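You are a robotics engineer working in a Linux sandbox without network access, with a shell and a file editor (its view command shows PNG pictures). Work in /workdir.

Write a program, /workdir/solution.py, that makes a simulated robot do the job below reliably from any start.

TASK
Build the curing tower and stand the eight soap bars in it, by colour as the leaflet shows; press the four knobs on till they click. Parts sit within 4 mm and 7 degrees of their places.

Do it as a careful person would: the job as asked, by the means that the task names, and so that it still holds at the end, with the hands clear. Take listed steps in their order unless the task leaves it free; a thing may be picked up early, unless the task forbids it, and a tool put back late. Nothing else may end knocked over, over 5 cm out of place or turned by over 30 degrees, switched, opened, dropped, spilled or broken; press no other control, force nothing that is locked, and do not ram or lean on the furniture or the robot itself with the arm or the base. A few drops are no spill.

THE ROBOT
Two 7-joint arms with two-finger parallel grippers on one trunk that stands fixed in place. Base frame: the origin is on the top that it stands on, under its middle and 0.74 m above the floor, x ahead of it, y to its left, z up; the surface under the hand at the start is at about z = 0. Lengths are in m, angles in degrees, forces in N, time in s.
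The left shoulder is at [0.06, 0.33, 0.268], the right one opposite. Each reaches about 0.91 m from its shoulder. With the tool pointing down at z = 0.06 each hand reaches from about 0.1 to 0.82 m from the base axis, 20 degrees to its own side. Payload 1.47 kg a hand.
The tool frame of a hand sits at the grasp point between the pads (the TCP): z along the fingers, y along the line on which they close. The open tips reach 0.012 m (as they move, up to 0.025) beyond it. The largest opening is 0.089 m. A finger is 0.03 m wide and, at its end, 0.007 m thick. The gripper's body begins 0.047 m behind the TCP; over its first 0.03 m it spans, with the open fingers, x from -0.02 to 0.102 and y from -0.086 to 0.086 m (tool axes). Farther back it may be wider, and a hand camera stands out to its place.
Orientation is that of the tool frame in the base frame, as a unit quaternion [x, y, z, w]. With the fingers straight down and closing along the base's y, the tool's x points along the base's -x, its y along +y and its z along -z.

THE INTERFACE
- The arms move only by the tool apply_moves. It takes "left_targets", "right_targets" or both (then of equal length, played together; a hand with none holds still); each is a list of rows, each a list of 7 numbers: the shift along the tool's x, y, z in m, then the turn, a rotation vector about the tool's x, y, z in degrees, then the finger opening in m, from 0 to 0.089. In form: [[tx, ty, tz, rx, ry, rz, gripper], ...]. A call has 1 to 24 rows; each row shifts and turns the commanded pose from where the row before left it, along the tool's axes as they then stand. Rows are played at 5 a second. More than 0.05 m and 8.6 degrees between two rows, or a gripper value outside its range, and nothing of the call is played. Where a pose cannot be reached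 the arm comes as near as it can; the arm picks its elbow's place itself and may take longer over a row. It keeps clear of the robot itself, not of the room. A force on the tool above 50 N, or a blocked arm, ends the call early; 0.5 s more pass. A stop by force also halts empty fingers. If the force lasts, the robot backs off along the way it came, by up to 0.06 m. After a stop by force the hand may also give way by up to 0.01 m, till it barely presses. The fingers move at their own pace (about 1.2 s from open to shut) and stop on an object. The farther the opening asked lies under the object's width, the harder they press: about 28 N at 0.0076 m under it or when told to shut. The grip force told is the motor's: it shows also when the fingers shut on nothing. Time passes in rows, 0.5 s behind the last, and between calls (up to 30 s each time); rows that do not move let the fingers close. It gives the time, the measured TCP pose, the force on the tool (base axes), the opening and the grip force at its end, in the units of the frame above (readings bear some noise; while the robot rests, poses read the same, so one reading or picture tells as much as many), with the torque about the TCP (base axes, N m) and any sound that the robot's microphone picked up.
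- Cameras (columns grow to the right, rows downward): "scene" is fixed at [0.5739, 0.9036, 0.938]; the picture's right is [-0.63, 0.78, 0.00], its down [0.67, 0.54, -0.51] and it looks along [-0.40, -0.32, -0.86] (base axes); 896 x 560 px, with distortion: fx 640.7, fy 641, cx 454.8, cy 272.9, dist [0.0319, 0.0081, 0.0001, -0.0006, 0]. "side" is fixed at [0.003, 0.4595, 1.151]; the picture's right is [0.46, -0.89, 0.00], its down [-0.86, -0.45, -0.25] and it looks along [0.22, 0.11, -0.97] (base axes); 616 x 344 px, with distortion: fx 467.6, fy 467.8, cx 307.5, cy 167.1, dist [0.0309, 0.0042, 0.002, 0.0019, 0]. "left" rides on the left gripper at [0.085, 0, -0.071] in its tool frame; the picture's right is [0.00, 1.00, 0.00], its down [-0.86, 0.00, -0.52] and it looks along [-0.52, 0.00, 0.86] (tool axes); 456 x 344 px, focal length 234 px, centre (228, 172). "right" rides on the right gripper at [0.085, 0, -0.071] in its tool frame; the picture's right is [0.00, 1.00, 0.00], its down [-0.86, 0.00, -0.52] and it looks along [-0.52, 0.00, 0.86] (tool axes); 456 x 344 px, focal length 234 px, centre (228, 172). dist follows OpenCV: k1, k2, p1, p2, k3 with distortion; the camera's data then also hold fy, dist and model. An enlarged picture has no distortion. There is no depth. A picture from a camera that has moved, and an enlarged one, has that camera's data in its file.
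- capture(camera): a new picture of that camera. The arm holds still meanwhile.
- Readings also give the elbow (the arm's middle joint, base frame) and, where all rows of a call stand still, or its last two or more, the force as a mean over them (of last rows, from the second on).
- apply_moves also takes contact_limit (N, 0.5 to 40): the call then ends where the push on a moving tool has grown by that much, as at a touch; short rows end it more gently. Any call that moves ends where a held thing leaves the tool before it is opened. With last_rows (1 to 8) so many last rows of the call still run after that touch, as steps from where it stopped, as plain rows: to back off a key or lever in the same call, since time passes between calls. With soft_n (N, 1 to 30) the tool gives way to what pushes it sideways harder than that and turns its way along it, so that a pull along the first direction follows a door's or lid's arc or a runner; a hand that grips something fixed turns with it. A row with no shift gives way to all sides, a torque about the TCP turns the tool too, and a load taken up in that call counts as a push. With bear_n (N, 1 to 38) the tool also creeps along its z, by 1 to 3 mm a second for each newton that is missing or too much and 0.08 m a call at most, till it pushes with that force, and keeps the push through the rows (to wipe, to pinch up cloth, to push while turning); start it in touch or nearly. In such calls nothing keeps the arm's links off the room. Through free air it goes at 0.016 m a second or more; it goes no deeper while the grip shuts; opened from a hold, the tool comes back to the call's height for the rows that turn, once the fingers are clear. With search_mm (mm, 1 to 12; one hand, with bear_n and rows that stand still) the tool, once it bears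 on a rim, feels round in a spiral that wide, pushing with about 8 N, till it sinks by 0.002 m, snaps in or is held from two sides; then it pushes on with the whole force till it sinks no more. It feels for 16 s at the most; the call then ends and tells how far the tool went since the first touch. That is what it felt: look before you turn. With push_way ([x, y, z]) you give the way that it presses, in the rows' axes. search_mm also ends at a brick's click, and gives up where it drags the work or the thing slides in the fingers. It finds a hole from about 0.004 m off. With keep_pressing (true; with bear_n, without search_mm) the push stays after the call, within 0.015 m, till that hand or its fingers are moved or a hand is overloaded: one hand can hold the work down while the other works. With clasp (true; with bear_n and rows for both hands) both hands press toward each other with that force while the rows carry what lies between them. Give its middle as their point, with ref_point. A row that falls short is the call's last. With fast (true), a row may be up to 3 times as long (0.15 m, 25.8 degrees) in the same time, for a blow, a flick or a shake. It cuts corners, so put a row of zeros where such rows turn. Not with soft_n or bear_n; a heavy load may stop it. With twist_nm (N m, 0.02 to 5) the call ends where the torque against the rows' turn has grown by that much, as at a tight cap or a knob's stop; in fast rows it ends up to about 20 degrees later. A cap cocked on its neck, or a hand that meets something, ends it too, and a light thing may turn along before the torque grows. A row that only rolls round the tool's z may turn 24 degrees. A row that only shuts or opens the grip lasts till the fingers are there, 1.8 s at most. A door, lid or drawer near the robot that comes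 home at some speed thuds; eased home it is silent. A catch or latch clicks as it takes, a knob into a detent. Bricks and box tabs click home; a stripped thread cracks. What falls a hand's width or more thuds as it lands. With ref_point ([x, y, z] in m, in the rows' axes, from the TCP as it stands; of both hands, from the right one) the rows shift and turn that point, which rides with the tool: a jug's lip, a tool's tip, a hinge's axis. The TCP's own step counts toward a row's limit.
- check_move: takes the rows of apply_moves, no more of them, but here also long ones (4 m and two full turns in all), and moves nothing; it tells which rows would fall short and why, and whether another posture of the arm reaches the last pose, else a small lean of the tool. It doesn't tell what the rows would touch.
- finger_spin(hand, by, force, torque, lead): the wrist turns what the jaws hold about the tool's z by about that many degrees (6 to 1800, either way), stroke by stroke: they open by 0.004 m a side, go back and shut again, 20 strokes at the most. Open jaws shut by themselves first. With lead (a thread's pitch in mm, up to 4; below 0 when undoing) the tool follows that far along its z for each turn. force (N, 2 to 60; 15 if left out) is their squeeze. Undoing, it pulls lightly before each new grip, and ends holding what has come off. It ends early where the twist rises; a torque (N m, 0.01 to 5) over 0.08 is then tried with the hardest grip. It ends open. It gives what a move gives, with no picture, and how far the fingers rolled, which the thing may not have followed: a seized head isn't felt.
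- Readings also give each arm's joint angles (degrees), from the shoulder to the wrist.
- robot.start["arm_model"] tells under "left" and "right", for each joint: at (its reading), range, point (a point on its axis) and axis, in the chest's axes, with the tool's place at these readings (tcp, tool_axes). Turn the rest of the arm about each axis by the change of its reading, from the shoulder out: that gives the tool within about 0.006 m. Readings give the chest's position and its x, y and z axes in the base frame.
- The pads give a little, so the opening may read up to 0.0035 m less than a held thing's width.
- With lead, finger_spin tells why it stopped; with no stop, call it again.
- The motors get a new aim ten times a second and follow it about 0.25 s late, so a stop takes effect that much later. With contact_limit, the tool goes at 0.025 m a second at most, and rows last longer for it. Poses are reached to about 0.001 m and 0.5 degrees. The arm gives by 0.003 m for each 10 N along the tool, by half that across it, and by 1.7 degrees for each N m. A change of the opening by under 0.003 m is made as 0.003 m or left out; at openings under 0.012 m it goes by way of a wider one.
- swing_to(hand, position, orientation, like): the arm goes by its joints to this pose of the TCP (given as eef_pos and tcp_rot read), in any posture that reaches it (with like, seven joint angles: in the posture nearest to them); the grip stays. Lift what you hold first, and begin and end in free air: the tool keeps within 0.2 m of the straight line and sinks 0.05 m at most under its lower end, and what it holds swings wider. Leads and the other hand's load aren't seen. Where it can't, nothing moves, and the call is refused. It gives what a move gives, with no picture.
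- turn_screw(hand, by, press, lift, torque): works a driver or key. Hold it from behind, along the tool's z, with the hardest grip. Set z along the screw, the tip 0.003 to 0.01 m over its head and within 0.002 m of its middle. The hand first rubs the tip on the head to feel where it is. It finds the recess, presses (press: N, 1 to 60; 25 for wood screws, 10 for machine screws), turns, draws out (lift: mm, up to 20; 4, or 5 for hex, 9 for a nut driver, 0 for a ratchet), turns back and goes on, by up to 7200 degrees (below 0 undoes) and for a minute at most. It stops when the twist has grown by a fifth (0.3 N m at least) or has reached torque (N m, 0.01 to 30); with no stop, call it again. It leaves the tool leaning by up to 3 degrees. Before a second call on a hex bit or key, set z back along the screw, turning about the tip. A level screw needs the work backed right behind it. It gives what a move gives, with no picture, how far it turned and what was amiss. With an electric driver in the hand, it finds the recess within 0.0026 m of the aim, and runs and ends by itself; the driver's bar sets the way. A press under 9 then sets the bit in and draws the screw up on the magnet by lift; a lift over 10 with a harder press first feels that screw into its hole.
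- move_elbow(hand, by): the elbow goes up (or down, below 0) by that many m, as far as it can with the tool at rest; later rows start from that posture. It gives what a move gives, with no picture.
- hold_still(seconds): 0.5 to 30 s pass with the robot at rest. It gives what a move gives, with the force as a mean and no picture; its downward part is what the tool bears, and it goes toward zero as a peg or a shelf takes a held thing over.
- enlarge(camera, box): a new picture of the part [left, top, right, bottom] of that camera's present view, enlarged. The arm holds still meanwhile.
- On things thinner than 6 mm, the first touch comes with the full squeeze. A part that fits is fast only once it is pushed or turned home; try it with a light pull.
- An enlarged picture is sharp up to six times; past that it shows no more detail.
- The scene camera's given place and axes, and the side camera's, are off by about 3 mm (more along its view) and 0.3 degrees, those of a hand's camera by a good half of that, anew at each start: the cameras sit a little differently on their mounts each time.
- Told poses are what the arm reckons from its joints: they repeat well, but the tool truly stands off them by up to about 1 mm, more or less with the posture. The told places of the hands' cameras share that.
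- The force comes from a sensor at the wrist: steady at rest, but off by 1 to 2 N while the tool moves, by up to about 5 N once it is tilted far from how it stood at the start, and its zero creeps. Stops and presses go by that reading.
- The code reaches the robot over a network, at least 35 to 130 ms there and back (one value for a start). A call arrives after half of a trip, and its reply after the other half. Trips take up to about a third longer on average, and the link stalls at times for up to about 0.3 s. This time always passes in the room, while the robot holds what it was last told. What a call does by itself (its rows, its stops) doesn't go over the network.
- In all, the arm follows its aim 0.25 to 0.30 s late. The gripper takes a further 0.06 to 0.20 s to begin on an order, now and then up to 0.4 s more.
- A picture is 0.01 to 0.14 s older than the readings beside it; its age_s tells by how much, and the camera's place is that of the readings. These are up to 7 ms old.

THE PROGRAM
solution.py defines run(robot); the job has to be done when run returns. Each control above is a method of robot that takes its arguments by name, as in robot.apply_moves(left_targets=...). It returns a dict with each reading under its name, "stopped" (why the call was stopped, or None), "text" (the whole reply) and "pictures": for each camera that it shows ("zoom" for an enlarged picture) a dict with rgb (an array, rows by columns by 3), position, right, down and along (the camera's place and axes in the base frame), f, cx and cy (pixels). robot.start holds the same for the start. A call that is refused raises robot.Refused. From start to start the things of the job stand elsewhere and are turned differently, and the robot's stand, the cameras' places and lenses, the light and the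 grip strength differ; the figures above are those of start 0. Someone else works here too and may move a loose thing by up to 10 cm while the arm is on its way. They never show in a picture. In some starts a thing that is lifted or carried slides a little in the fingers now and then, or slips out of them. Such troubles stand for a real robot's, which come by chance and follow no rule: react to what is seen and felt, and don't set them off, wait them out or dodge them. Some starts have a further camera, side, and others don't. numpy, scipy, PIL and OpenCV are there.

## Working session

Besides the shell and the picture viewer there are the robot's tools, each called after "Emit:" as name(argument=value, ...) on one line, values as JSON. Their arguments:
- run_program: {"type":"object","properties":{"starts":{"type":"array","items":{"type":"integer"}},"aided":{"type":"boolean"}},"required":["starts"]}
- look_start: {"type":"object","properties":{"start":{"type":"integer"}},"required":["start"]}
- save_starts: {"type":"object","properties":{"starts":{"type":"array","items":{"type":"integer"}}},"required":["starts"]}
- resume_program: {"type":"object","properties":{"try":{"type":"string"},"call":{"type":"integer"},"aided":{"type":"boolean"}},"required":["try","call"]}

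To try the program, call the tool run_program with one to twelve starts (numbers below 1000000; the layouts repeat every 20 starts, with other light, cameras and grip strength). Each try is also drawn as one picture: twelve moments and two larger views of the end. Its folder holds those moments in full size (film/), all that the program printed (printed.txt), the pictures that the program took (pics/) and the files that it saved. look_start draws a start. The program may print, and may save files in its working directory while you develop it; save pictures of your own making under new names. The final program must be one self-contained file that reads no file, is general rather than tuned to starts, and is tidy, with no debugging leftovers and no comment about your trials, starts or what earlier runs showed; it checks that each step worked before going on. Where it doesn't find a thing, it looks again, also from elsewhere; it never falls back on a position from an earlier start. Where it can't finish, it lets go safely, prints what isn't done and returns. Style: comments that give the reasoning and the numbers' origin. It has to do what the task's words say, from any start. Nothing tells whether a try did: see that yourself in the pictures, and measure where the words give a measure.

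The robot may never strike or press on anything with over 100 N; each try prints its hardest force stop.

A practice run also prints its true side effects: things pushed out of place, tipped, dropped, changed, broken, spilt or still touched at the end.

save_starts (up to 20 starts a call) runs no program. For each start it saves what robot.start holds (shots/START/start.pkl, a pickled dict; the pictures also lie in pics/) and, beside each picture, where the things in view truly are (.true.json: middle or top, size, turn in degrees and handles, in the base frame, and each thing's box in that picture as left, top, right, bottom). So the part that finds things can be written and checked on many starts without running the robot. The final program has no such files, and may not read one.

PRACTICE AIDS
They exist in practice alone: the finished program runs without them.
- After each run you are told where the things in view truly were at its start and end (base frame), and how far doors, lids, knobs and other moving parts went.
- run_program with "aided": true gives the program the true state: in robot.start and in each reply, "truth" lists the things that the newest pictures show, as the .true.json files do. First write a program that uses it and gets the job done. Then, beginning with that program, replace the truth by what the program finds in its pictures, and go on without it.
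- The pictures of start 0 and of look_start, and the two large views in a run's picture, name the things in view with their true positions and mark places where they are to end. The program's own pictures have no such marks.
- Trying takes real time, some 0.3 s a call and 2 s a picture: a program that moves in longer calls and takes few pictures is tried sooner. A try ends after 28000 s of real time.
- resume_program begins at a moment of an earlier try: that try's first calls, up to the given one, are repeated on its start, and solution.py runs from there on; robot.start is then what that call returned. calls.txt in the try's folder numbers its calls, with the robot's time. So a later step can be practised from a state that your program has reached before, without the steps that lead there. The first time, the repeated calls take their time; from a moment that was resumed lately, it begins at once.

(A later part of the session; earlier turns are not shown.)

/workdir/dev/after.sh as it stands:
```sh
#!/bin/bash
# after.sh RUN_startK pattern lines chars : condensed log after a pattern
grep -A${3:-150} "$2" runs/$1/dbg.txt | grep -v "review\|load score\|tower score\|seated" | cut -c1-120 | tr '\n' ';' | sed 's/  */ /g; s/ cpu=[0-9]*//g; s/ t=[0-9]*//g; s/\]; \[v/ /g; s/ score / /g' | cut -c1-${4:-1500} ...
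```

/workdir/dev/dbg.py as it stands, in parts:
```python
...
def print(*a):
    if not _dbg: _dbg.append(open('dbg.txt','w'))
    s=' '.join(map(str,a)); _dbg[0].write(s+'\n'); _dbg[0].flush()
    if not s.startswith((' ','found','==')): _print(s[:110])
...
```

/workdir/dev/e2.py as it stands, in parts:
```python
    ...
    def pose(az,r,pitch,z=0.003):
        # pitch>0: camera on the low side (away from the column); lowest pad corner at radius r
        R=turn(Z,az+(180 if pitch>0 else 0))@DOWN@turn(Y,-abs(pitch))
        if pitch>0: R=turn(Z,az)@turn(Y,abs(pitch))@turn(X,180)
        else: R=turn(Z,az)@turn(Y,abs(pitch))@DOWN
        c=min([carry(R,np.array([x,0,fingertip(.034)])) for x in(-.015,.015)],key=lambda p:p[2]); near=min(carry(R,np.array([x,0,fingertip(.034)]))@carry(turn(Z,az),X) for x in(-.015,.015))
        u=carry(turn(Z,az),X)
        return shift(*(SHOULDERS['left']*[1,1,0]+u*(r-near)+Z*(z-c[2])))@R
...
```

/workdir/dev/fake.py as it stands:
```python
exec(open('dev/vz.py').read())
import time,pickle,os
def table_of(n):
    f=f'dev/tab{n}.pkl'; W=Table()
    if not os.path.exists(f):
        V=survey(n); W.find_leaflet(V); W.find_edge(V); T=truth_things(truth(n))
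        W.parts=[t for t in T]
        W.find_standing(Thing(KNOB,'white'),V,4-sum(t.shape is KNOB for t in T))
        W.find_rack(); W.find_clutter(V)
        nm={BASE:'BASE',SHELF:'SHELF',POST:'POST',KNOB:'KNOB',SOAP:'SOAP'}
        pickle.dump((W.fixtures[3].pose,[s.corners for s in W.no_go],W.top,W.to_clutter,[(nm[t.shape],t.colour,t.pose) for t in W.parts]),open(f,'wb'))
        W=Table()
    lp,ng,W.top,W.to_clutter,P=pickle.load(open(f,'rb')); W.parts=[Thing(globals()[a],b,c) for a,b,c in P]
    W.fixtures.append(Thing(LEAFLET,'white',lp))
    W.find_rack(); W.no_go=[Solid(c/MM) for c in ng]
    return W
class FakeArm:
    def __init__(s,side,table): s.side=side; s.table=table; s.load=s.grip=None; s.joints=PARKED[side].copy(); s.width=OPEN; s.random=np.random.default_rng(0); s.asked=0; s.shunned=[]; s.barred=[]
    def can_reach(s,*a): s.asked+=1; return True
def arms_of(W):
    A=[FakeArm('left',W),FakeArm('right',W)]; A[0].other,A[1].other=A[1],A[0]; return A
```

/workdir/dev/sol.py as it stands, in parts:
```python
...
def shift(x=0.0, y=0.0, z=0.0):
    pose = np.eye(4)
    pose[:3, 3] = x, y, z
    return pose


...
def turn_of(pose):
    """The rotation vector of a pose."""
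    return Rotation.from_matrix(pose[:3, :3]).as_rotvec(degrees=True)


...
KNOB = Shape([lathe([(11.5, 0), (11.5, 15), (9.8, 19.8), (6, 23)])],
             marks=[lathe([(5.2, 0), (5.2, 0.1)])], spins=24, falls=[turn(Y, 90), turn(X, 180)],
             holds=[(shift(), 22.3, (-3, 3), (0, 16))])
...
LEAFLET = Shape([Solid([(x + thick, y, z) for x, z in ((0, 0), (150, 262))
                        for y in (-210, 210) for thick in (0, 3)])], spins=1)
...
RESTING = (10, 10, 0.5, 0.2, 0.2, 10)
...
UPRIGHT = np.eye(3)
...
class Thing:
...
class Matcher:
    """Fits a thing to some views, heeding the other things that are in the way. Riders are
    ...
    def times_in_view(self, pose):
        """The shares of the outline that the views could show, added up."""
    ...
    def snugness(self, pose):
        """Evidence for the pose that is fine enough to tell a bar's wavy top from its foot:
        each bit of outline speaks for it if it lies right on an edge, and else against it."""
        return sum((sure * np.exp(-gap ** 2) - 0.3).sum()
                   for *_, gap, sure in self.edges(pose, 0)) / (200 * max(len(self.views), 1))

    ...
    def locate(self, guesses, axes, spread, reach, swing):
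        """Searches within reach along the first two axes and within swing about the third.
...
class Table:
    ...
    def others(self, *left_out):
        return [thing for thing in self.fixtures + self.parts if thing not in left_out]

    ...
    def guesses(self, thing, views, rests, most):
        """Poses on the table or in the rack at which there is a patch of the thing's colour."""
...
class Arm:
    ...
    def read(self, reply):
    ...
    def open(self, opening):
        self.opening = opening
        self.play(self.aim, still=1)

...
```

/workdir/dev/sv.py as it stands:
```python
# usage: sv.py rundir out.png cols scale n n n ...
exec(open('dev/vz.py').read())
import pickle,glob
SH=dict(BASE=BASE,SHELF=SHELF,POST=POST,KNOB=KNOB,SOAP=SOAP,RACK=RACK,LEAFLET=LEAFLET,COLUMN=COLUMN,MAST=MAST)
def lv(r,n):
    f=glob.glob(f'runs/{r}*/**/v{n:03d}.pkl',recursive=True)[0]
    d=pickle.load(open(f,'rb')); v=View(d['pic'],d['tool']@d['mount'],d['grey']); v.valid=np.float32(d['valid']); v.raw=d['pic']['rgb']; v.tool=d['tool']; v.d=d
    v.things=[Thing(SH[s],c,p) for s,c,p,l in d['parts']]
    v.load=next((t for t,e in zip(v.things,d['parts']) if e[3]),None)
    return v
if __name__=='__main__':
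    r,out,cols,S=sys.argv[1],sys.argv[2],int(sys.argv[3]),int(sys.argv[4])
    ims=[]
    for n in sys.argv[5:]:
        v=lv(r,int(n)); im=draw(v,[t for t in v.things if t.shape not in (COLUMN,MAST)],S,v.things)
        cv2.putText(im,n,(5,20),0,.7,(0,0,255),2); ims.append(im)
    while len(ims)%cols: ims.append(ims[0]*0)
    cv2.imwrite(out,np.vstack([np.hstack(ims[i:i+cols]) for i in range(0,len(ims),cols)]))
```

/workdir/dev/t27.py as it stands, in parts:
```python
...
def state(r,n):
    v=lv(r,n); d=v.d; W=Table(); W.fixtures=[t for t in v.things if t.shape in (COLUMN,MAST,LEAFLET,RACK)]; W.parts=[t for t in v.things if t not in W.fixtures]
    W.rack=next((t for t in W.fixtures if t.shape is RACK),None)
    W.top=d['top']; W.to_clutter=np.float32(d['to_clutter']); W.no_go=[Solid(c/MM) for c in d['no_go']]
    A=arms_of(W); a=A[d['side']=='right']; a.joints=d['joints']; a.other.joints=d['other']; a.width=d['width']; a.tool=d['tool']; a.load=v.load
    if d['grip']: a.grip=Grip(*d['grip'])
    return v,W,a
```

Emit:
run_program(starts=[110,111,112,113,114,115,116,117,118,119], aided=false)

```text
start 110: the program ran to its end; ended at 945 s after 545 calls; force stops 0; side effects: none; picture: runs/036_start110/film.png
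truly, at the start (base frame, m): tower base middle [0.221, 0.296, 0.017], turned -87.0 degrees; slatted shelf middle [0.363, 0.283, 0.019], turned -90.0 degrees; tower post middle [0.233, 0.11, 0.066], turned -94.0 degrees; tower post middle [0.229, 0.058, 0.066], turned -94.0 degrees; tower post middle [0.225, 0.007, 0.066], turned -94.0 degrees; tower post middle [0.221, -0.045, 0.066], turned -94.0 degrees; purple soap bar middle [0.113, 0.445, 0.024], turned -109.0 degrees; green soap bar middle [0.26, 0.471, 0.024], turned 92.0 degrees; green soap bar middle [0.093, 0.589, 0.024], turned -12.0 degrees; purple soap bar middle [0.345, 0.575, 0.024], turned 11.0 degrees; yellow soap bar middle [0.189, 0.529, 0.024], turned -83.0 degrees; pink soap bar middle [0.266, 0.565, 0.024], turned 164.0 degrees; pink soap bar middle [0.192, 0.571, 0.024], turned -88.0 degrees; yellow soap bar middle [0.345, 0.45, 0.024], turned 97.0 degrees; post knob middle [0.118, 0.16, 0.012], turned -9.0 degrees; post knob middle [0.008, 0.135, 0.012], turned 67.0 degrees
truly, at the end (base frame, m): tower base middle [0.221, 0.296, 0.017], turned -87.0 degrees; slatted shelf middle [0.221, 0.296, 0.123], turned -87.0 degrees; tower post middle [0.258, 0.19, 0.072], turned -61.0 degrees; tower post middle [0.196, 0.187, 0.072], turned -52.0 degrees; tower post middle [0.246, 0.406, 0.072], turned -2.0 degrees; tower post middle [0.185, 0.403, 0.072], turned 17.0 degrees; purple soap bar middle [0.218, 0.363, 0.041], turned -87.0 degrees; green soap bar middle [0.223, 0.273, 0.041], turned 93.0 degrees; green soap bar middle [0.22, 0.32, 0.041], turned -88.0 degrees; purple soap bar middle [0.225, 0.231, 0.041], turned -88.0 degrees; yellow soap bar middle [0.219, 0.362, 0.137], turned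 -87.0 degrees; pink soap bar middle [0.223, 0.272, 0.137], turned 93.0 degrees; pink soap bar middle [0.22, 0.32, 0.137], turned -87.0 degrees; yellow soap bar middle [0.225, 0.23, 0.137], turned 93.0 degrees; post knob middle [0.185, 0.403, 0.132], turned 129.0 degrees; post knob middle [0.246, 0.406, 0.132], turned 173.0 degrees
shelf: the part slipped out of the fingers
shelf: the fingers shut to 0 mm
The tower is complete.
time 945 looks 82 cpu 663

start 111: the program ran to its end; ended at 1151 s after 634 calls; force stops 0; side effects: none; picture: runs/036_start111/film.png
truly, at the start (base frame, m): tower base middle [0.199, 0.412, 0.017], turned 100.0 degrees; slatted shelf middle [0.39, 0.367, 0.019], turned -80.0 degrees; tower post middle [0.242, 0.23, 0.066], turned -89.0 degrees; tower post middle [0.242, 0.178, 0.066], turned -89.0 degrees; tower post middle [0.243, 0.126, 0.066], turned -89.0 degrees; tower post middle [0.243, 0.074, 0.066], turned -89.0 degrees; purple soap bar middle [0.237, 0.578, 0.024], turned -90.0 degrees; green soap bar middle [0.382, 0.622, 0.024], turned -90.0 degrees; green soap bar middle [0.159, 0.729, 0.024], turned -43.0 degrees; purple soap bar middle [0.292, 0.658, 0.024], turned -89.0 degrees; yellow soap bar middle [0.197, 0.625, 0.024], turned -76.0 degrees; pink soap bar middle [0.338, 0.721, 0.024], turned -36.0 degrees; pink soap bar middle [0.057, 0.627, 0.024], turned 163.0 degrees; yellow soap bar middle [0.352, 0.55, 0.024], turned -34.0 degrees; post knob middle [0.314, 0.196, 0.012], turned -34.0 degrees; post knob middle [0.163, 0.221, 0.012], turned 63.0 degrees
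truly, at the end (base frame, m): tower base middle [0.199, 0.412, 0.017], turned 100.0 degrees; slatted shelf middle [0.198, 0.412, 0.123], turned -80.0 degrees; tower post middle [0.248, 0.311, 0.072], turned -64.0 degrees; tower post middle [0.187, 0.3, 0.072], turned -30.0 degrees; tower post middle [0.211, 0.524, 0.072], turned -4.0 degrees; tower post middle [0.15, 0.513, 0.072], turned 25.0 degrees; purple soap bar middle [0.21, 0.347, 0.041], turned -80.0 degrees; green soap bar middle [0.202, 0.388, 0.041], turned -80.0 degrees; green soap bar middle [0.195, 0.436, 0.041], turned 100.0 degrees; purple soap bar middle [0.187, 0.477, 0.041], turned -80.0 degrees; yellow soap bar middle [0.187, 0.477, 0.137], turned -80.0 degrees; pink soap bar middle [0.195, 0.436, 0.137], turned -80.0 degrees; pink soap bar middle [0.202, 0.389, 0.137], turned -80.0 degrees; yellow soap bar middle [0.21, 0.347, 0.137], turned -80.0 degrees; post knob middle [0.248, 0.311, 0.132], turned -9.0 degrees; post knob middle [0.211, 0.524, 0.132], turned 133.0 degrees
green bar: a part is not where it was seen
green bar: the part slipped out of the fingers
pink bar: the part slipped out of the fingers
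pink bar: the part slipped out of the fingers
The tower is complete.
time 1151 looks 103 cpu 361

start 112: the program ran to its end; ended at 862 s after 505 calls; force stops 0; side effects: none; picture: runs/036_start112/film.png
truly, at the start (base frame, m): tower base middle [0.206, 0.305, 0.017], turned -85.0 degrees; slatted shelf middle [0.357, 0.296, 0.019], turned -80.0 degrees; tower post middle [0.257, 0.096, 0.066], turned -90.0 degrees; tower post middle [0.256, 0.044, 0.066], turned -90.0 degrees; tower post middle [0.256, -0.008, 0.066], turned -90.0 degrees; tower post middle [0.256, -0.06, 0.066], turned -90.0 degrees; purple soap bar middle [0.087, 0.431, 0.024], turned -71.0 degrees; green soap bar middle [0.399, 0.539, 0.024], turned -141.0 degrees; green soap bar middle [0.119, 0.522, 0.024], turned -72.0 degrees; purple soap bar middle [0.292, 0.538, 0.024], turned 146.0 degrees; yellow soap bar middle [0.221, 0.52, 0.024], turned -108.0 degrees; pink soap bar middle [0.323, 0.615, 0.024], turned 0.0 degrees; pink soap bar middle [0.188, 0.579, 0.024], turned -90.0 degrees; yellow soap bar middle [0.371, 0.458, 0.024], turned 95.0 degrees; post knob middle [0.2, 0.04, 0.012], turned 158.0 degrees; post knob middle [0.102, 0.223, 0.012], turned -101.0 degrees
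truly, at the end (base frame, m): tower base middle [0.205, 0.305, 0.017], turned -85.0 degrees; slatted shelf middle [0.205, 0.305, 0.123], turned -85.0 degrees; tower post middle [0.245, 0.2, 0.072], turned -51.0 degrees; tower post middle [0.183, 0.195, 0.072], turned 159.0 degrees; tower post middle [0.227, 0.415, 0.072], turned 25.0 degrees; tower post middle [0.165, 0.41, 0.072], turned 138.0 degrees; purple soap bar middle [0.199, 0.37, 0.041], turned -86.0 degrees; green soap bar middle [0.203, 0.329, 0.041], turned -85.0 degrees; green soap bar middle [0.207, 0.282, 0.041], turned -85.0 degrees; purple soap bar middle [0.211, 0.24, 0.041], turned 95.0 degrees; yellow soap bar middle [0.2, 0.371, 0.137], turned -85.0 degrees; pink soap bar middle [0.204, 0.329, 0.137], turned -85.0 degrees; pink soap bar middle [0.208, 0.281, 0.137], turned 95.0 degrees; yellow soap bar middle [0.211, 0.239, 0.137], turned 94.0 degrees; post knob middle [0.245, 0.2, 0.132], turned 164.0 degrees; post knob middle [0.165, 0.41, 0.132], turned 62.0 degrees
The tower is complete.
time 862 looks 71 cpu 152

start 113: the program ran to its end; ended at 784 s after 492 calls; force stops 0; side effects: none; picture: runs/036_start113/film.png
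truly, at the start (base frame, m): tower base middle [0.215, 0.3, 0.017], turned -90.0 degrees; slatted shelf middle [0.367, 0.306, 0.019], turned -95.0 degrees; tower post middle [0.237, 0.121, 0.066], turned -113.0 degrees; tower post middle [0.217, 0.073, 0.066], turned -113.0 degrees; tower post middle [0.197, 0.025, 0.066], turned -113.0 degrees; tower post middle [0.176, -0.023, 0.066], turned -113.0 degrees; purple soap bar middle [0.04, 0.481, 0.024], turned 4.0 degrees; green soap bar middle [0.255, 0.556, 0.024], turned 179.0 degrees; green soap bar middle [0.111, 0.535, 0.024], turned -101.0 degrees; purple soap bar middle [0.395, 0.598, 0.024], turned 96.0 degrees; yellow soap bar middle [0.188, 0.492, 0.024], turned -85.0 degrees; pink soap bar middle [0.339, 0.523, 0.024], turned -89.0 degrees; pink soap bar middle [0.12, 0.588, 0.024], turned -96.0 degrees; yellow soap bar middle [0.263, 0.473, 0.024], turned -96.0 degrees; post knob middle [-0.041, 0.064, 0.012], turned -172.0 degrees; post knob middle [0.346, 0.068, 0.012], turned 163.0 degrees
truly, at the end (base frame, m): tower base middle [0.215, 0.3, 0.017], turned -90.0 degrees; slatted shelf middle [0.215, 0.3, 0.123], turned -90.0 degrees; tower post middle [0.246, 0.192, 0.072], turned -99.0 degrees; tower post middle [0.184, 0.192, 0.072], turned -68.0 degrees; tower post middle [0.246, 0.408, 0.072], turned -22.0 degrees; tower post middle [0.184, 0.408, 0.072], turned -48.0 degrees; purple soap bar middle [0.216, 0.234, 0.041], turned -90.0 degrees; green soap bar middle [0.215, 0.324, 0.041], turned 90.0 degrees; green soap bar middle [0.215, 0.276, 0.041], turned -90.0 degrees; purple soap bar middle [0.215, 0.365, 0.041], turned 90.0 degrees; yellow soap bar middle [0.215, 0.234, 0.137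], turned 90.0 degrees; pink soap bar middle [0.214, 0.276, 0.137], turned -90.0 degrees; pink soap bar middle [0.215, 0.324, 0.137], turned -90.0 degrees; yellow soap bar middle [0.215, 0.365, 0.137], turned -90.0 degrees; post knob middle [0.246, 0.408, 0.132], turned 116.0 degrees; post knob middle [0.184, 0.408, 0.132], turned 121.0 degrees
The tower is complete.
time 784 looks 71 cpu 174

start 114: the program ran to its end; ended at 725 s after 366 calls; force stops 0; side effects: none; picture: runs/036_start114/film.png
truly, at the start (base frame, m): tower base middle [0.215, 0.5, 0.017], turned -90.0 degrees; slatted shelf middle [0.356, 0.508, 0.019], turned -84.0 degrees; tower post middle [0.246, 0.321, 0.066], turned -90.0 degrees; tower post middle [0.246, 0.269, 0.066], turned -90.0 degrees; tower post middle [0.246, 0.217, 0.066], turned -90.0 degrees; tower post middle [0.246, 0.165, 0.066], turned -90.0 degrees; purple soap bar middle [0.063, 0.57, 0.024], turned 87.0 degrees; green soap bar middle [0.404, 0.689, 0.024], turned 91.0 degrees; green soap bar middle [0.13, 0.794, 0.024], turned -6.0 degrees; purple soap bar middle [0.358, 0.785, 0.024], turned -79.0 degrees; yellow soap bar middle [0.108, 0.685, 0.024], turned -58.0 degrees; pink soap bar middle [0.281, 0.751, 0.024], turned -122.0 degrees; pink soap bar middle [0.066, 0.757, 0.024], turned -72.0 degrees; yellow soap bar middle [0.202, 0.696, 0.024], turned -80.0 degrees; post knob middle [0.307, 0.282, 0.012], turned -15.0 degrees; post knob middle [0.446, 0.317, 0.012], turned -169.0 degrees
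truly, at the end (base frame, m): tower base middle [0.215, 0.5, 0.017], turned -90.0 degrees; slatted shelf middle [0.215, 0.5, 0.123], turned -90.0 degrees; tower post middle [0.183, 0.391, 0.072], turned -75.0 degrees; tower post middle [0.245, 0.392, 0.072], turned -52.0 degrees; tower post middle [0.246, 0.608, 0.072], turned -76.0 degrees; tower post middle [0.184, 0.608, 0.072], turned 0.0 degrees; purple soap bar middle [0.215, 0.434, 0.041], turned 90.0 degrees; green soap bar middle [0.215, 0.476, 0.041], turned 90.0 degrees; green soap bar middle [0.215, 0.524, 0.041], turned -90.0 degrees; purple soap bar middle [0.214, 0.566, 0.041], turned -91.0 degrees; yellow soap bar middle [0.108, 0.685, 0.024], turned -58.0 degrees; pink soap bar middle [0.281, 0.751, 0.024], turned -122.0 degrees; pink soap bar middle [0.066, 0.757, 0.024], turned -72.0 degrees; yellow soap bar middle [0.202, 0.696, 0.024], turned -80.0 degrees; post knob middle [0.245, 0.392, 0.132], turned 14.0 degrees; post knob middle [0.446, 0.317, 0.012], turned -169.0 degrees
knob: the hand cannot get at the part
knob: the hand cannot get at the part
knob: the hand cannot get at the part
knob: the hand cannot get at the part
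knob: the hand cannot get at the part
knob: the hand cannot get at the part
knob: the hand cannot get at the part
knob: the hand cannot get at the part
knob: the hand cannot get at the part
knob: the hand cannot get at the part
knob: the hand cannot get at the part
knob: the hand cannot get at the part
Not done: knob, yellow bar, pink bar, pink bar, yellow bar
time 725 looks 52 cpu 266

start 115: the program ran to its end; ended at 811 s after 506 calls; force stops 0; side effects: none; picture: runs/036_start115/film.png
truly, at the start (base frame, m): tower base middle [0.214, 0.197, 0.017], turned -87.0 degrees; slatted shelf middle [0.348, 0.148, 0.019], turned -87.0 degrees; tower post middle [0.123, -0.007, 0.066], turned -63.0 degrees; tower post middle [0.146, -0.054, 0.066], turned -63.0 degrees; tower post middle [0.169, -0.1, 0.066], turned -63.0 degrees; tower post middle [0.193, -0.147, 0.066], turned -63.0 degrees; purple soap bar middle [0.183, 0.363, 0.024], turned -92.0 degrees; green soap bar middle [0.389, 0.35, 0.024], turned -1.0 degrees; green soap bar middle [0.109, 0.544, 0.024], turned 92.0 degrees; purple soap bar middle [0.328, 0.468, 0.024], turned -80.0 degrees; yellow soap bar middle [0.116, 0.415, 0.024], turned -106.0 degrees; pink soap bar middle [0.257, 0.539, 0.024], turned -77.0 degrees; pink soap bar middle [0.219, 0.492, 0.024], turned -94.0 degrees; yellow soap bar middle [0.284, 0.417, 0.024], turned 88.0 degrees; post knob middle [0.297, -0.018, 0.012], turned -95.0 degrees; post knob middle [0.12, 0.184, 0.012], turned -74.0 degrees
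truly, at the end (base frame, m): tower base middle [0.214, 0.197, 0.017], turned -87.0 degrees; slatted shelf middle [0.214, 0.197, 0.123], turned -87.0 degrees; tower post middle [0.19, 0.087, 0.072], turned -59.0 degrees; tower post middle [0.239, 0.307, 0.072], turned -135.0 degrees; tower post middle [0.177, 0.303, 0.072], turned -29.0 degrees; tower post middle [0.252, 0.091, 0.072], turned -74.0 degrees; purple soap bar middle [0.21, 0.263, 0.041], turned -86.0 degrees; green soap bar middle [0.215, 0.173, 0.041], turned -87.0 degrees; green soap bar middle [0.213, 0.221, 0.041], turned 94.0 degrees; purple soap bar middle [0.218, 0.131, 0.041], turned -86.0 degrees; yellow soap bar middle [0.21, 0.262, 0.137], turned 94.0 degrees; pink soap bar middle [0.213, 0.221, 0.137], turned -87.0 degrees; pink soap bar middle [0.215, 0.172, 0.137], turned 94.0 degrees; yellow soap bar middle [0.218, 0.131, 0.137], turned 93.0 degrees; post knob middle [0.252, 0.091, 0.132], turned -87.0 degrees; post knob middle [0.177, 0.303, 0.132], turned 35.0 degrees
The tower is complete.
time 811 looks 71 cpu 164

start 116: the program ran to its end; ended at 818 s after 501 calls; force stops 0; side effects: none; picture: runs/036_start116/film.png
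truly, at the start (base frame, m): tower base middle [0.215, 0.4, 0.017], turned -90.0 degrees; slatted shelf middle [0.348, 0.409, 0.019], turned -81.0 degrees; tower post middle [0.275, 0.219, 0.066], turned -97.0 degrees; tower post middle [0.268, 0.167, 0.066], turned -97.0 degrees; tower post middle [0.261, 0.115, 0.066], turned -97.0 degrees; tower post middle [0.255, 0.064, 0.066], turned -97.0 degrees; purple soap bar middle [0.192, 0.567, 0.024], turned 89.0 degrees; green soap bar middle [0.356, 0.628, 0.024], turned -76.0 degrees; green soap bar middle [0.087, 0.687, 0.024], turned -159.0 degrees; purple soap bar middle [0.336, 0.679, 0.024], turned -84.0 degrees; yellow soap bar middle [0.101, 0.534, 0.024], turned 86.0 degrees; pink soap bar middle [0.336, 0.731, 0.024], turned -88.0 degrees; pink soap bar middle [0.169, 0.716, 0.024], turned -94.0 degrees; yellow soap bar middle [0.209, 0.613, 0.024], turned -98.0 degrees; post knob middle [0.157, 0.201, 0.012], turned -92.0 degrees; post knob middle [0.371, 0.1, 0.012], turned 63.0 degrees
truly, at the end (base frame, m): tower base middle [0.215, 0.4, 0.017], turned -90.0 degrees; slatted shelf middle [0.215, 0.4, 0.123], turned -90.0 degrees; tower post middle [0.246, 0.292, 0.072], turned -37.0 degrees; tower post middle [0.184, 0.292, 0.072], turned -52.0 degrees; tower post middle [0.247, 0.508, 0.072], turned -8.0 degrees; tower post middle [0.185, 0.508, 0.072], turned -11.0 degrees; purple soap bar middle [0.215, 0.334, 0.041], turned 89.0 degrees; green soap bar middle [0.216, 0.376, 0.041], turned 90.0 degrees; green soap bar middle [0.215, 0.424, 0.041], turned 90.0 degrees; purple soap bar middle [0.215, 0.466, 0.041], turned -90.0 degrees; yellow soap bar middle [0.215, 0.466, 0.137], turned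 90.0 degrees; pink soap bar middle [0.215, 0.425, 0.137], turned -90.0 degrees; pink soap bar middle [0.215, 0.376, 0.137], turned -90.0 degrees; yellow soap bar middle [0.216, 0.334, 0.137], turned -90.0 degrees; post knob middle [0.185, 0.508, 0.132], turned -33.0 degrees; post knob middle [0.247, 0.508, 0.132], turned 78.0 degrees
The tower is complete.
time 818 looks 71 cpu 166

start 117: the program ran to its end; ended at 1123 s after 666 calls; force stops 0; side effects: none; picture: runs/036_start117/film.png
truly, at the start (base frame, m): tower base middle [0.205, 0.297, 0.017], turned -87.0 degrees; slatted shelf middle [0.341, 0.273, 0.019], turned -96.0 degrees; tower post middle [0.218, 0.12, 0.066], turned -85.0 degrees; tower post middle [0.223, 0.069, 0.066], turned -85.0 degrees; tower post middle [0.227, 0.017, 0.066], turned -85.0 degrees; tower post middle [0.232, -0.035, 0.066], turned -85.0 degrees; purple soap bar middle [0.027, 0.47, 0.024], turned 6.0 degrees; green soap bar middle [0.389, 0.51, 0.024], turned -61.0 degrees; green soap bar middle [0.209, 0.636, 0.024], turned 85.0 degrees; purple soap bar middle [0.162, 0.473, 0.024], turned -93.0 degrees; yellow soap bar middle [0.188, 0.534, 0.024], turned -74.0 degrees; pink soap bar middle [0.343, 0.606, 0.024], turned -155.0 degrees; pink soap bar middle [0.063, 0.58, 0.024], turned -118.0 degrees; yellow soap bar middle [0.299, 0.483, 0.024], turned 110.0 degrees; post knob middle [0.38, 0.447, 0.012], turned 78.0 degrees; post knob middle [0.395, 0.007, 0.012], turned 45.0 degrees
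truly, at the end (base frame, m): tower base middle [0.205, 0.297, 0.017], turned -87.0 degrees; slatted shelf middle [0.205, 0.297, 0.123], turned -87.0 degrees; tower post middle [0.231, 0.407, 0.072], turned 82.0 degrees; tower post middle [0.241, 0.191, 0.072], turned -60.0 degrees; tower post middle [0.179, 0.188, 0.072], turned -98.0 degrees; tower post middle [0.169, 0.404, 0.072], turned -98.0 degrees; purple soap bar middle [0.201, 0.363, 0.041], turned -88.0 degrees; green soap bar middle [0.206, 0.274, 0.041], turned -87.0 degrees; green soap bar middle [0.203, 0.321, 0.041], turned -88.0 degrees; purple soap bar middle [0.209, 0.232, 0.041], turned -87.0 degrees; yellow soap bar middle [0.202, 0.363, 0.137], turned -87.0 degrees; pink soap bar middle [0.204, 0.321, 0.137], turned -88.0 degrees; pink soap bar middle [0.207, 0.273, 0.137], turned 93.0 degrees; yellow soap bar middle [0.209, 0.232, 0.137], turned 92.0 degrees; post knob middle [0.231, 0.407, 0.132], turned 61.0 degrees; post knob middle [0.179, 0.188, 0.132], turned 63.0 degrees
post: the part did not go in
post: the part did not go in
post: the part was set down, to be looked at and taken anew
knob: a part is not where it was seen
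knob: the part does not sit in the hand as it should
knob: the part does not sit in the hand as it should
knob: the part was set down, to be looked at and taken anew
The tower is complete.
time 1123 looks 108 cpu 264

start 118: the program ran to its end; ended at 843 s after 511 calls; force stops 0; side effects: none; picture: runs/036_start118/film.png
truly, at the start (base frame, m): tower base middle [0.123, 0.578, 0.017], turned -175.0 degrees; slatted shelf middle [0.351, 0.491, 0.019], turned -98.0 degrees; tower post middle [0.245, 0.315, 0.066], turned -77.0 degrees; tower post middle [0.257, 0.265, 0.066], turned -77.0 degrees; tower post middle [0.268, 0.214, 0.066], turned -77.0 degrees; tower post middle [0.28, 0.163, 0.066], turned -77.0 degrees; purple soap bar middle [0.232, 0.677, 0.024], turned -75.0 degrees; green soap bar middle [0.376, 0.706, 0.024], turned -121.0 degrees; green soap bar middle [0.109, 0.768, 0.024], turned -70.0 degrees; purple soap bar middle [0.392, 0.777, 0.024], turned -93.0 degrees; yellow soap bar middle [0.127, 0.709, 0.024], turned -100.0 degrees; pink soap bar middle [0.312, 0.792, 0.024], turned -157.0 degrees; pink soap bar middle [0.187, 0.763, 0.024], turned -95.0 degrees; yellow soap bar middle [0.344, 0.654, 0.024], turned 88.0 degrees; post knob middle [0.13, 0.484, 0.012], turned 135.0 degrees; post knob middle [0.159, 0.299, 0.012], turned 97.0 degrees
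truly, at the end (base frame, m): tower base middle [0.123, 0.578, 0.017], turned -175.0 degrees; slatted shelf middle [0.123, 0.578, 0.123], turned 5.0 degrees; tower post middle [0.233, 0.556, 0.072], turned 16.0 degrees; tower post middle [0.018, 0.538, 0.072], turned 61.0 degrees; tower post middle [0.013, 0.6, 0.072], turned 48.0 degrees; tower post middle [0.229, 0.618, 0.072], turned 3.0 degrees; purple soap bar middle [0.057, 0.572, 0.041], turned 5.0 degrees; green soap bar middle [0.147, 0.579, 0.041], turned -175.0 degrees; green soap bar middle [0.099, 0.577, 0.041], turned -175.0 degrees; purple soap bar middle [0.189, 0.584, 0.041], turned -175.0 degrees; yellow soap bar middle [0.058, 0.573, 0.137], turned -175.0 degrees; pink soap bar middle [0.147, 0.58, 0.137], turned -175.0 degrees; pink soap bar middle [0.099, 0.576, 0.137], turned -175.0 degrees; yellow soap bar middle [0.19, 0.583, 0.137], turned -175.0 degrees; post knob middle [0.229, 0.618, 0.132], turned 128.0 degrees; post knob middle [0.233, 0.556, 0.132], turned 117.0 degrees
The tower is complete.
time 843 looks 73 cpu 176

start 119: the program ran to its end; ended at 905 s after 534 calls; force stops 0; side effects: none; picture: runs/036_start119/film.png
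truly, at the start (base frame, m): tower base middle [0.215, 0.4, 0.017], turned -90.0 degrees; slatted shelf middle [0.402, 0.298, 0.019], turned -93.0 degrees; tower post middle [0.233, 0.213, 0.066], turned -84.0 degrees; tower post middle [0.238, 0.161, 0.066], turned -84.0 degrees; tower post middle [0.244, 0.11, 0.066], turned -84.0 degrees; tower post middle [0.25, 0.058, 0.066], turned -84.0 degrees; purple soap bar middle [0.021, 0.614, 0.024], turned -119.0 degrees; green soap bar middle [0.385, 0.591, 0.024], turned -70.0 degrees; green soap bar middle [0.12, 0.73, 0.024], turned 46.0 degrees; purple soap bar middle [0.254, 0.73, 0.024], turned 87.0 degrees; yellow soap bar middle [0.133, 0.593, 0.024], turned -114.0 degrees; pink soap bar middle [0.46, 0.687, 0.024], turned -21.0 degrees; pink soap bar middle [0.207, 0.678, 0.024], turned -78.0 degrees; yellow soap bar middle [0.288, 0.589, 0.024], turned -97.0 degrees; post knob middle [0.089, 0.511, 0.012], turned 66.0 degrees; post knob middle [0.074, 0.127, 0.012], turned 77.0 degrees
truly, at the end (base frame, m): tower base middle [0.215, 0.4, 0.017], turned -90.0 degrees; slatted shelf middle [0.214, 0.4, 0.123], turned -90.0 degrees; tower post middle [0.246, 0.292, 0.072], turned -57.0 degrees; tower post middle [0.184, 0.292, 0.072], turned -38.0 degrees; tower post middle [0.245, 0.508, 0.072], turned 10.0 degrees; tower post middle [0.183, 0.508, 0.072], turned 12.0 degrees; purple soap bar middle [0.214, 0.335, 0.041], turned 90.0 degrees; green soap bar middle [0.215, 0.376, 0.041], turned 90.0 degrees; green soap bar middle [0.214, 0.424, 0.041], turned -90.0 degrees; purple soap bar middle [0.214, 0.466, 0.041], turned 90.0 degrees; yellow soap bar middle [0.214, 0.466, 0.137], turned -90.0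 degrees; pink soap bar middle [0.214, 0.424, 0.137], turned -90.0 degrees; pink soap bar middle [0.214, 0.376, 0.137], turned -90.0 degrees; yellow soap bar middle [0.215, 0.334, 0.137], turned -90.0 degrees; post knob middle [0.246, 0.292, 0.132], turned -55.0 degrees; post knob middle [0.245, 0.508, 0.132], turned 177.0 degrees
knob: the fingers shut to 0 mm
The tower is complete.
time 905 looks 76 cpu 203
```

```bash
cd /workdir; grep -n "^found\|LOST\|take " runs/036_start114/dbg.txt | cut -c1-110 | grep -n "white\|0.0223"; cat dev/t27.py; python3 dev/sv.py 036_start114 /tmp/a.png 3 1 1 2 3 4 5 52
```

```text
11:17:found white [0.128 0.204 0.011] score 0.89 0.11
12:18:found white [0.47  0.423 0.012] score 0.86 0.04
13:19:found white [0.305 0.282 0.011] score 0.80 -0.03
14:20:found white [0.068 0.426 0.012] score 0.72 0.11
28:174:  take left at [0.308 0.281 0.011] width 0.0223 tool [ 0.  0. 27.] tilt 0
29:188:  take left at [0.128 0.204 0.011] width 0.0223 tool [-5.  0. 31.] tilt 15
30:202:  take left at [0.068 0.426 0.012] width 0.0223 tool [-5.  0. 31.] tilt 22
__name__='x'
exec(open('dev/sv.py').read()); exec(open('dev/fake.py').read())
def state(r,n):
    v=lv(r,n); d=v.d; W=Table(); W.fixtures=[t for t in v.things if t.shape in (COLUMN,MAST,LEAFLET,RACK)]; W.parts=[t for t in v.things if t not in W.fixtures]
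    W.rack=next((t for t in W.fixtures if t.shape is RACK),None)
    W.top=d['top']; W.to_clutter=np.float32(d['to_clutter']); W.no_go=[Solid(c/MM) for c in d['no_go']]
    A=arms_of(W); a=A[d['side']=='right']; a.joints=d['joints']; a.other.joints=d['other']; a.width=d['width']; a.tool=d['tool']; a.load=v.load
    if d['grip']: a.grip=Grip(*d['grip'])
    return v,W,a
```

View /tmp/a.png

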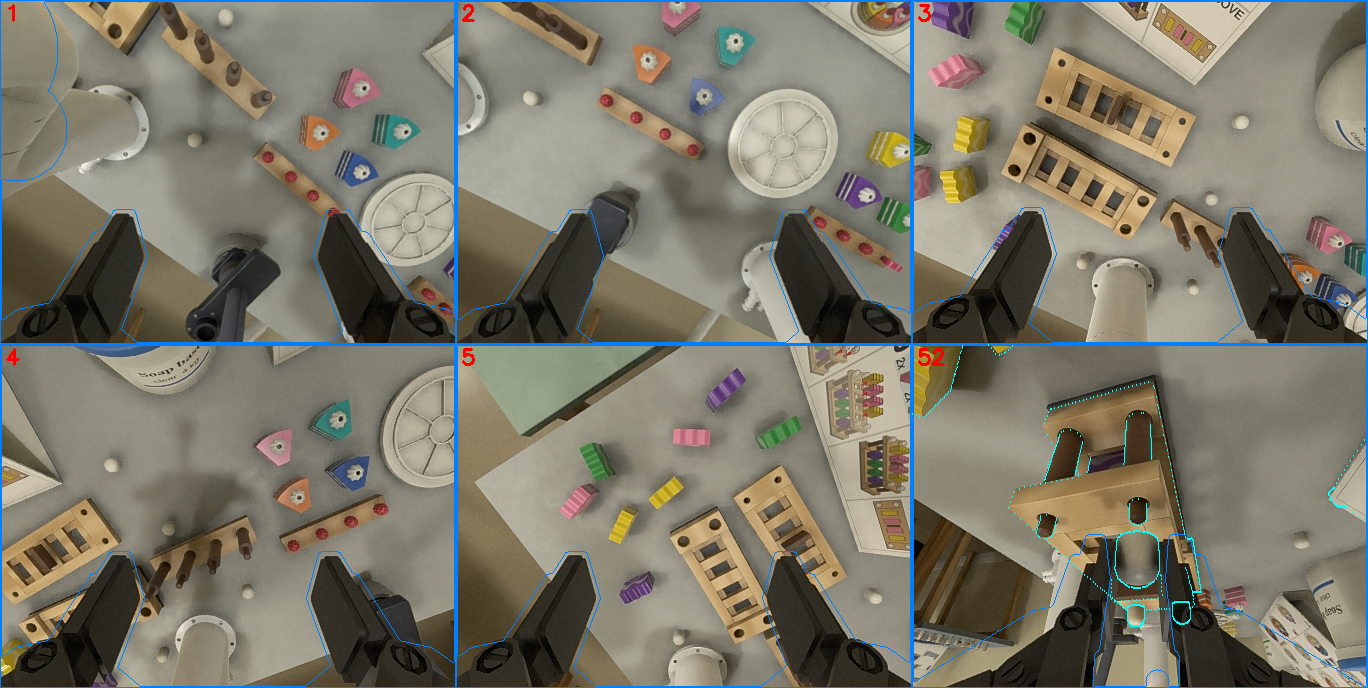

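```bash
cd /workdir; export OMP_NUM_THREADS=1; cat dev/t28.py | head -30; cat > /tmp/t.py <<'E'
exec(open('dev/t27.py').read())
r='036_start114'
v,W,a=state(r,7)
views=[lv(r,n) for n in range(1,7)]
print('leaflet',[ (t.pose[:3,3].round(3),turn_of(t.pose).round(1)) for t in W.fixtures if t.shape is LEAFLET])
W.parts=[p for p in W.parts if p.shape is not KNOB]
th=Thing(KNOB,'white'); m=Matcher(th,views,W.others())
G=list(W.guesses(th,views,[KNOB.rests[0]],4)); print(len(G))
for i,g in enumerate(G):
    p,s=m.locate([g],UPRIGHT,RESTING,0.012,10)
    if s>0.45 or norm(g[:2,3]-(0.446,0.317))<0.03: print(i,g[:2,3].round(3),p[:2,3].round(3),round(s,2),round(m.snugness(p),2),round(m.times_in_view(p),1))
p,s=m.locate([shift(0.446,0.317)],UPRIGHT,RESTING,0.012,10); print('true',p[:2,3],s,m.snugness(p),m.times_in_view(p))
E
python3 /tmp/t.py
```

```text
exec(open('dev/t27.py').read())
def surveys(which):
    for k in which:
        if k<40: yield k,survey(k)
        else:
            r={41:'021',46:'021',42:'018'}.get(k,'023' if k<50 else '024' if k<55 else '025' if k<60 else '0*')+f'_start{k}'
            yield k,[lv(r,n) for n in range(1,7)]
leaflet [(array([0.47, 0.62, 0.  ]), array([-0.1,  0. , -3.7]))]
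40
0 [0.45 0.31] [0.45 0.32] 0.71 0.0 3.4
1 [0.12 0.21] [0.13 0.2 ] 0.89 0.11 4.0
2 [0.06 0.42] [0.07 0.43] 0.72 0.11 4.6
4 [ 0.18 -0.22] [ 0.19 -0.23] 0.46 -0.14 1.5
6 [0.3  0.28] [0.3  0.28] 0.8 -0.03 3.0
7 [ 0.21 -0.14] [ 0.2  -0.15] 0.49 -0.1 2.5
10 [ 0.47 -0.21] [ 0.47 -0.21] 0.47 -0.1 1.0
14 [ 0.34 -0.15] [ 0.33 -0.14] 0.53 -0.08 3.0
15 [ 0.32 -0.14] [ 0.33 -0.14] 0.51 -0.08 3.0
16 [ 0.18 -0.18] [ 0.19 -0.18] 0.55 -0.12 2.1
31 [0.46 0.43] [0.47 0.42] 0.86 0.04 1.8
true [0.45 0.32] 0.7130501066459984 0.0002899048869558385 3.3774672
```

```bash
cd /workdir; dev/after.sh 036_start110 "== shelf" 60 2600; echo; echo; dev/after.sh 036_start117 "did not go in" 4 300 >/dev/null; grep -n -B9 -A1 "did not go in\|does not sit" runs/036_start117/dbg.txt | grep -v review | cut -c1-100 | sed 's/^[0-9]*[-:] *//; s/  */ /g' | tr '\n' ';' | cut -c1-2600
```

```text
== shelf [0. 0.]; take left at [0.363 0.283 0.008] width 0.01 tool [ 0. 0. 44.] tilt 0; [v39]; stopped apply_moves stopped in row 3 (left hand): the held thing left the tool; the commanded pose is now the measur;shelf: the part slipped out of the fingers; [v40 41]; cand wood [0.363 0.282 0.008] up 1.0 snug 0.49 0.98 seen 2.0; [v42 43 44]; cand wood [0.363 0.282 0.008] up 1.0 snug 0.41 0.93 seen 3.0; cand wood [0.363 0.282 0.007] up 1.0 snug 0.38 0.92 seen 3.0; CONFIRMED; take left at [0.363 0.282 0.008] width 0.01 tool [ 0. 0. 44.] tilt 0; [v45];shelf: the fingers shut to 0 mm; [v46 47]; cand wood [0.335 0.24 0.008] up 1.0 snug 0.40 0.91 seen 2.0; [v48 49 50]; cand wood [0.335 0.239 0.008] up 1.0 snug 0.43 0.93 seen 3.0; cand wood [0.335 0.239 0.008] up 1.0 snug 0.40 0.93 seen 3.0; CONFIRMED; take left at [0.335 0.239 0.008] width 0.01 tool [ 0. 0. 44.] tilt 0; [v51 52 53]; touch at [ 0.7 -0.5 -0.1 54];== knob [-0.108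 -0.031]; take left at [0.377 0.054 0.012] width 0.0223 tool [ 0. 0. 27.] tilt 0; [v55 56 57]; touch at [ 0.8 -0.4 2.5]; knob top at [ 0.1 -0.1 2.5] tilt 0; heard snap apply_moves; pressed 20 [ 3.2 -3. 1.1];== knob [-0.108 0.031];



[v24 t=240 cpu=84];load score 1.39 shift [ 0. 0.9 -0. ] turn 0.6;tower score 0.81 shift [0.6 0.6 0. ] turn 0.08;[v25 t=245 cpu=85];load score 1.43 shift [0. 0.1 0.1] turn 0.0;tower score 0.69 shift [ 0.2 -0.3 -0. ] turn -0.00;touch at [-0.1 0.1 22.2];PUSH to [ 0.8 -0.7 22.3];SEARCH False to [ 2.5 0. 20.6];post: the part did not go in;[v26 t=272 cpu=86];load score 1.43 shift [-0. -0.8 -0.1] turn 1.0;tower score 0.85 shift [-0.5 0.2 -0. ] turn 0.06;[v27 t=280 cpu=89];load score 1.32 shift [-0. -0.4 -0. ] turn 0.2;tower score 0.76 shift [-0.5 0.4 -0. ] turn 0.09;touch at [-0.1 -0.4 20.2];PUSH to [ 0.5 -0.1 20.3];SEARCH False to [ 4.1 -3. 18.8];post: the part did not go in;[v28 t=310 cpu=92];-;cand white [0.027 0.22 0.012] up 1.0 snug 0.22 score 0.88 seen 3.0;cand white [0.027 0.22 0.012] up 1.0 snug 0.22 score 0.88 seen 3.0;cand white [0.027 0.22 0.011] up 1.0 snug 0.15 score 0.86 seen 3.0;CONFIRMED;take left at [0.027 0.22 0.014] width 0.0223 tool [-8. 0. 31.] tilt 22;[v81 t=833 cpu=200];[v82 t=847 cpu=200];load score 0.50 shift [ 2.7 -0.1 -0. ] turn 0.1;knob: the part does not sit in the hand as it should;[v83 t=851 cpu=202];load score 0.56 shift [-0. -0. -0.] turn 0.1;knob: the part does not sit in the hand as it should;[v84 t=857 cpu=205];
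```

```bash
cd /workdir; python3 dev/sv.py 036_start117 /tmp/a.png 3 1 25 27 28 82 83 88; grep -A1 "search_mm" runs/036_start117/log.txt | head -6 | grep -o "left_eef_pos[^n]*\|left_wrist_force[^]]*]\|left_mean force[^]]*]\|'[a-z][^']*' \|first touch[^]]*]\| None " | tr '\n' ' ' | cut -c1-900; echo; sed -n '/v28 /,/v42 /p' runs/036_start117/dbg.txt | grep -v "review\|cand" | sed 's/  */ /g; s/ t=[0-9]* cpu=[0-9]*//' | tr '\n' ';' | cut -c1-1300; echo; grep -h "load score" runs/03[346]*/dbg.txt | awk '$3<0.9{print $3}' | sort | tr '\n' ' '
```

```text
'time_s: 267.6\nleft_eef_pos: [0.2444, 0.1924, 0.1254]\nleft_tcp_rot: [-0.635, 0.773, 0.005, 0.002]\nleft_wrist_force: [-3.1, 0.2, 1.6]\nleft_mean force: [-2.59, -0.06, 6.11]\nleft_wrist_torque: [-0.06, 0.12, 0.02]\nleft_grip_width: 0.02\nleft_grip_force: 28.2\nleft_joint angles: [38.3, -43.7, -1.4, 170.5, -1.6, 53.7, -63.0]\nleft_elbow: [-0.0682, 0.433, 0.5161]\nright_eef_pos: [0.3444, -0.6121, 0.3471]\nright_tcp_rot: [0.924, -0.382, 0.0, -0.001]\nright_wrist_force: [-0.6, 0.2, -0.1]\nright_mean force: [-0.71, 0.08, 0.0]\nright_wrist_torque: [-0.01, -0.09, -0.02]\nright_grip_width: 0.0887\nright_grip_force: 0'  first touch: [0.0014, 0.0008, -0.0015] 'time_s: 303.1\nleft_eef_pos: [0.245, 0.1882, 0.1235]\nleft_tcp_rot: [0.717, -0.697, -0.015, -0.011]\nleft_wrist_force: [-2.6, 0.4, 3.5]\nleft_mean force: [-1.39, -0.36, 6.2]\nleft_wrist_torque: [0.08, 0.17, 0.04]\nleft_grip_width: 0.02\nlef

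 [v28]; load score 1.64 shift [-2.1 -3.8 0.1] turn -8.5;post: the part was set down, to be looked at and taken anew; [v29]; [v30]; [v31]; [v32]; [v33]; CONFIRMED; take left at [0.222 0.068 0.066] width 0.02 tool [ 0. 0. 94.] tilt 0; [v34]; [v35]; load score 1.71 shift [ 0. 0.2 -0. ] turn -0.4; tower score 0.70 shift [-0.8 -0.8 -0. ] turn -0.05; [v36]; load score 1.22 shift [ 0. 0.1 -0.1] turn 0.2; tower score 0.66 shift [-0.2 -0.1 -0. ] turn -0.02; touch at [ 0.7 -0.5 0.6]; [v37]; tower score 0.67 shift [ 0.1 0.3 -0. ] turn 0.14; seated score 0.62 0.61 off [-0. 0.1 -0. ] [ 0.2 -0. -0. ];== post [-0.108 0.031]; take left at [0.227 0.016 0.066] width 0.02 tool [ 0. 0. 94.] tilt 0; [v38]; [v39]; load score 1.42 shift [ 0. 0.1 -0.2] turn -0.6; tower score 0.80 shift [ 0.6 0. -0. ] turn -0.06; [v40]; load score 1.33 shift [ 0. 0.2 -0.1] turn 0.0; tower score 0.79 shift [ 0.2 0.4 -0.1] turn -0.02; touch at [ 0.2 -0.5 0.6]; [v41]; tower score 0.79 shift [-0.1 -0.3 0. ] turn -0.00; seated score 0.51 0.54 off [0.1 0.2 0.1] [-0.2 0. 0. ];== post [ 0.108 -0.031]; take left at [0.173 0.611 0.06 ] width 0.02 tool [ 0. 0. 94.] tilt 0; [v42];

0.00 0.50 0.56 0.63 0.64 0.66 0.67 0.68 0.69 0.69 0.69 0.71 0.71 0.74 0.77 0.77 0.79 0.79 0.80 0.80 0.80 0.80 0.82 0.82 0.82 0.82 0.83 0.85 0.86 0.86 0.87 0.88 
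```

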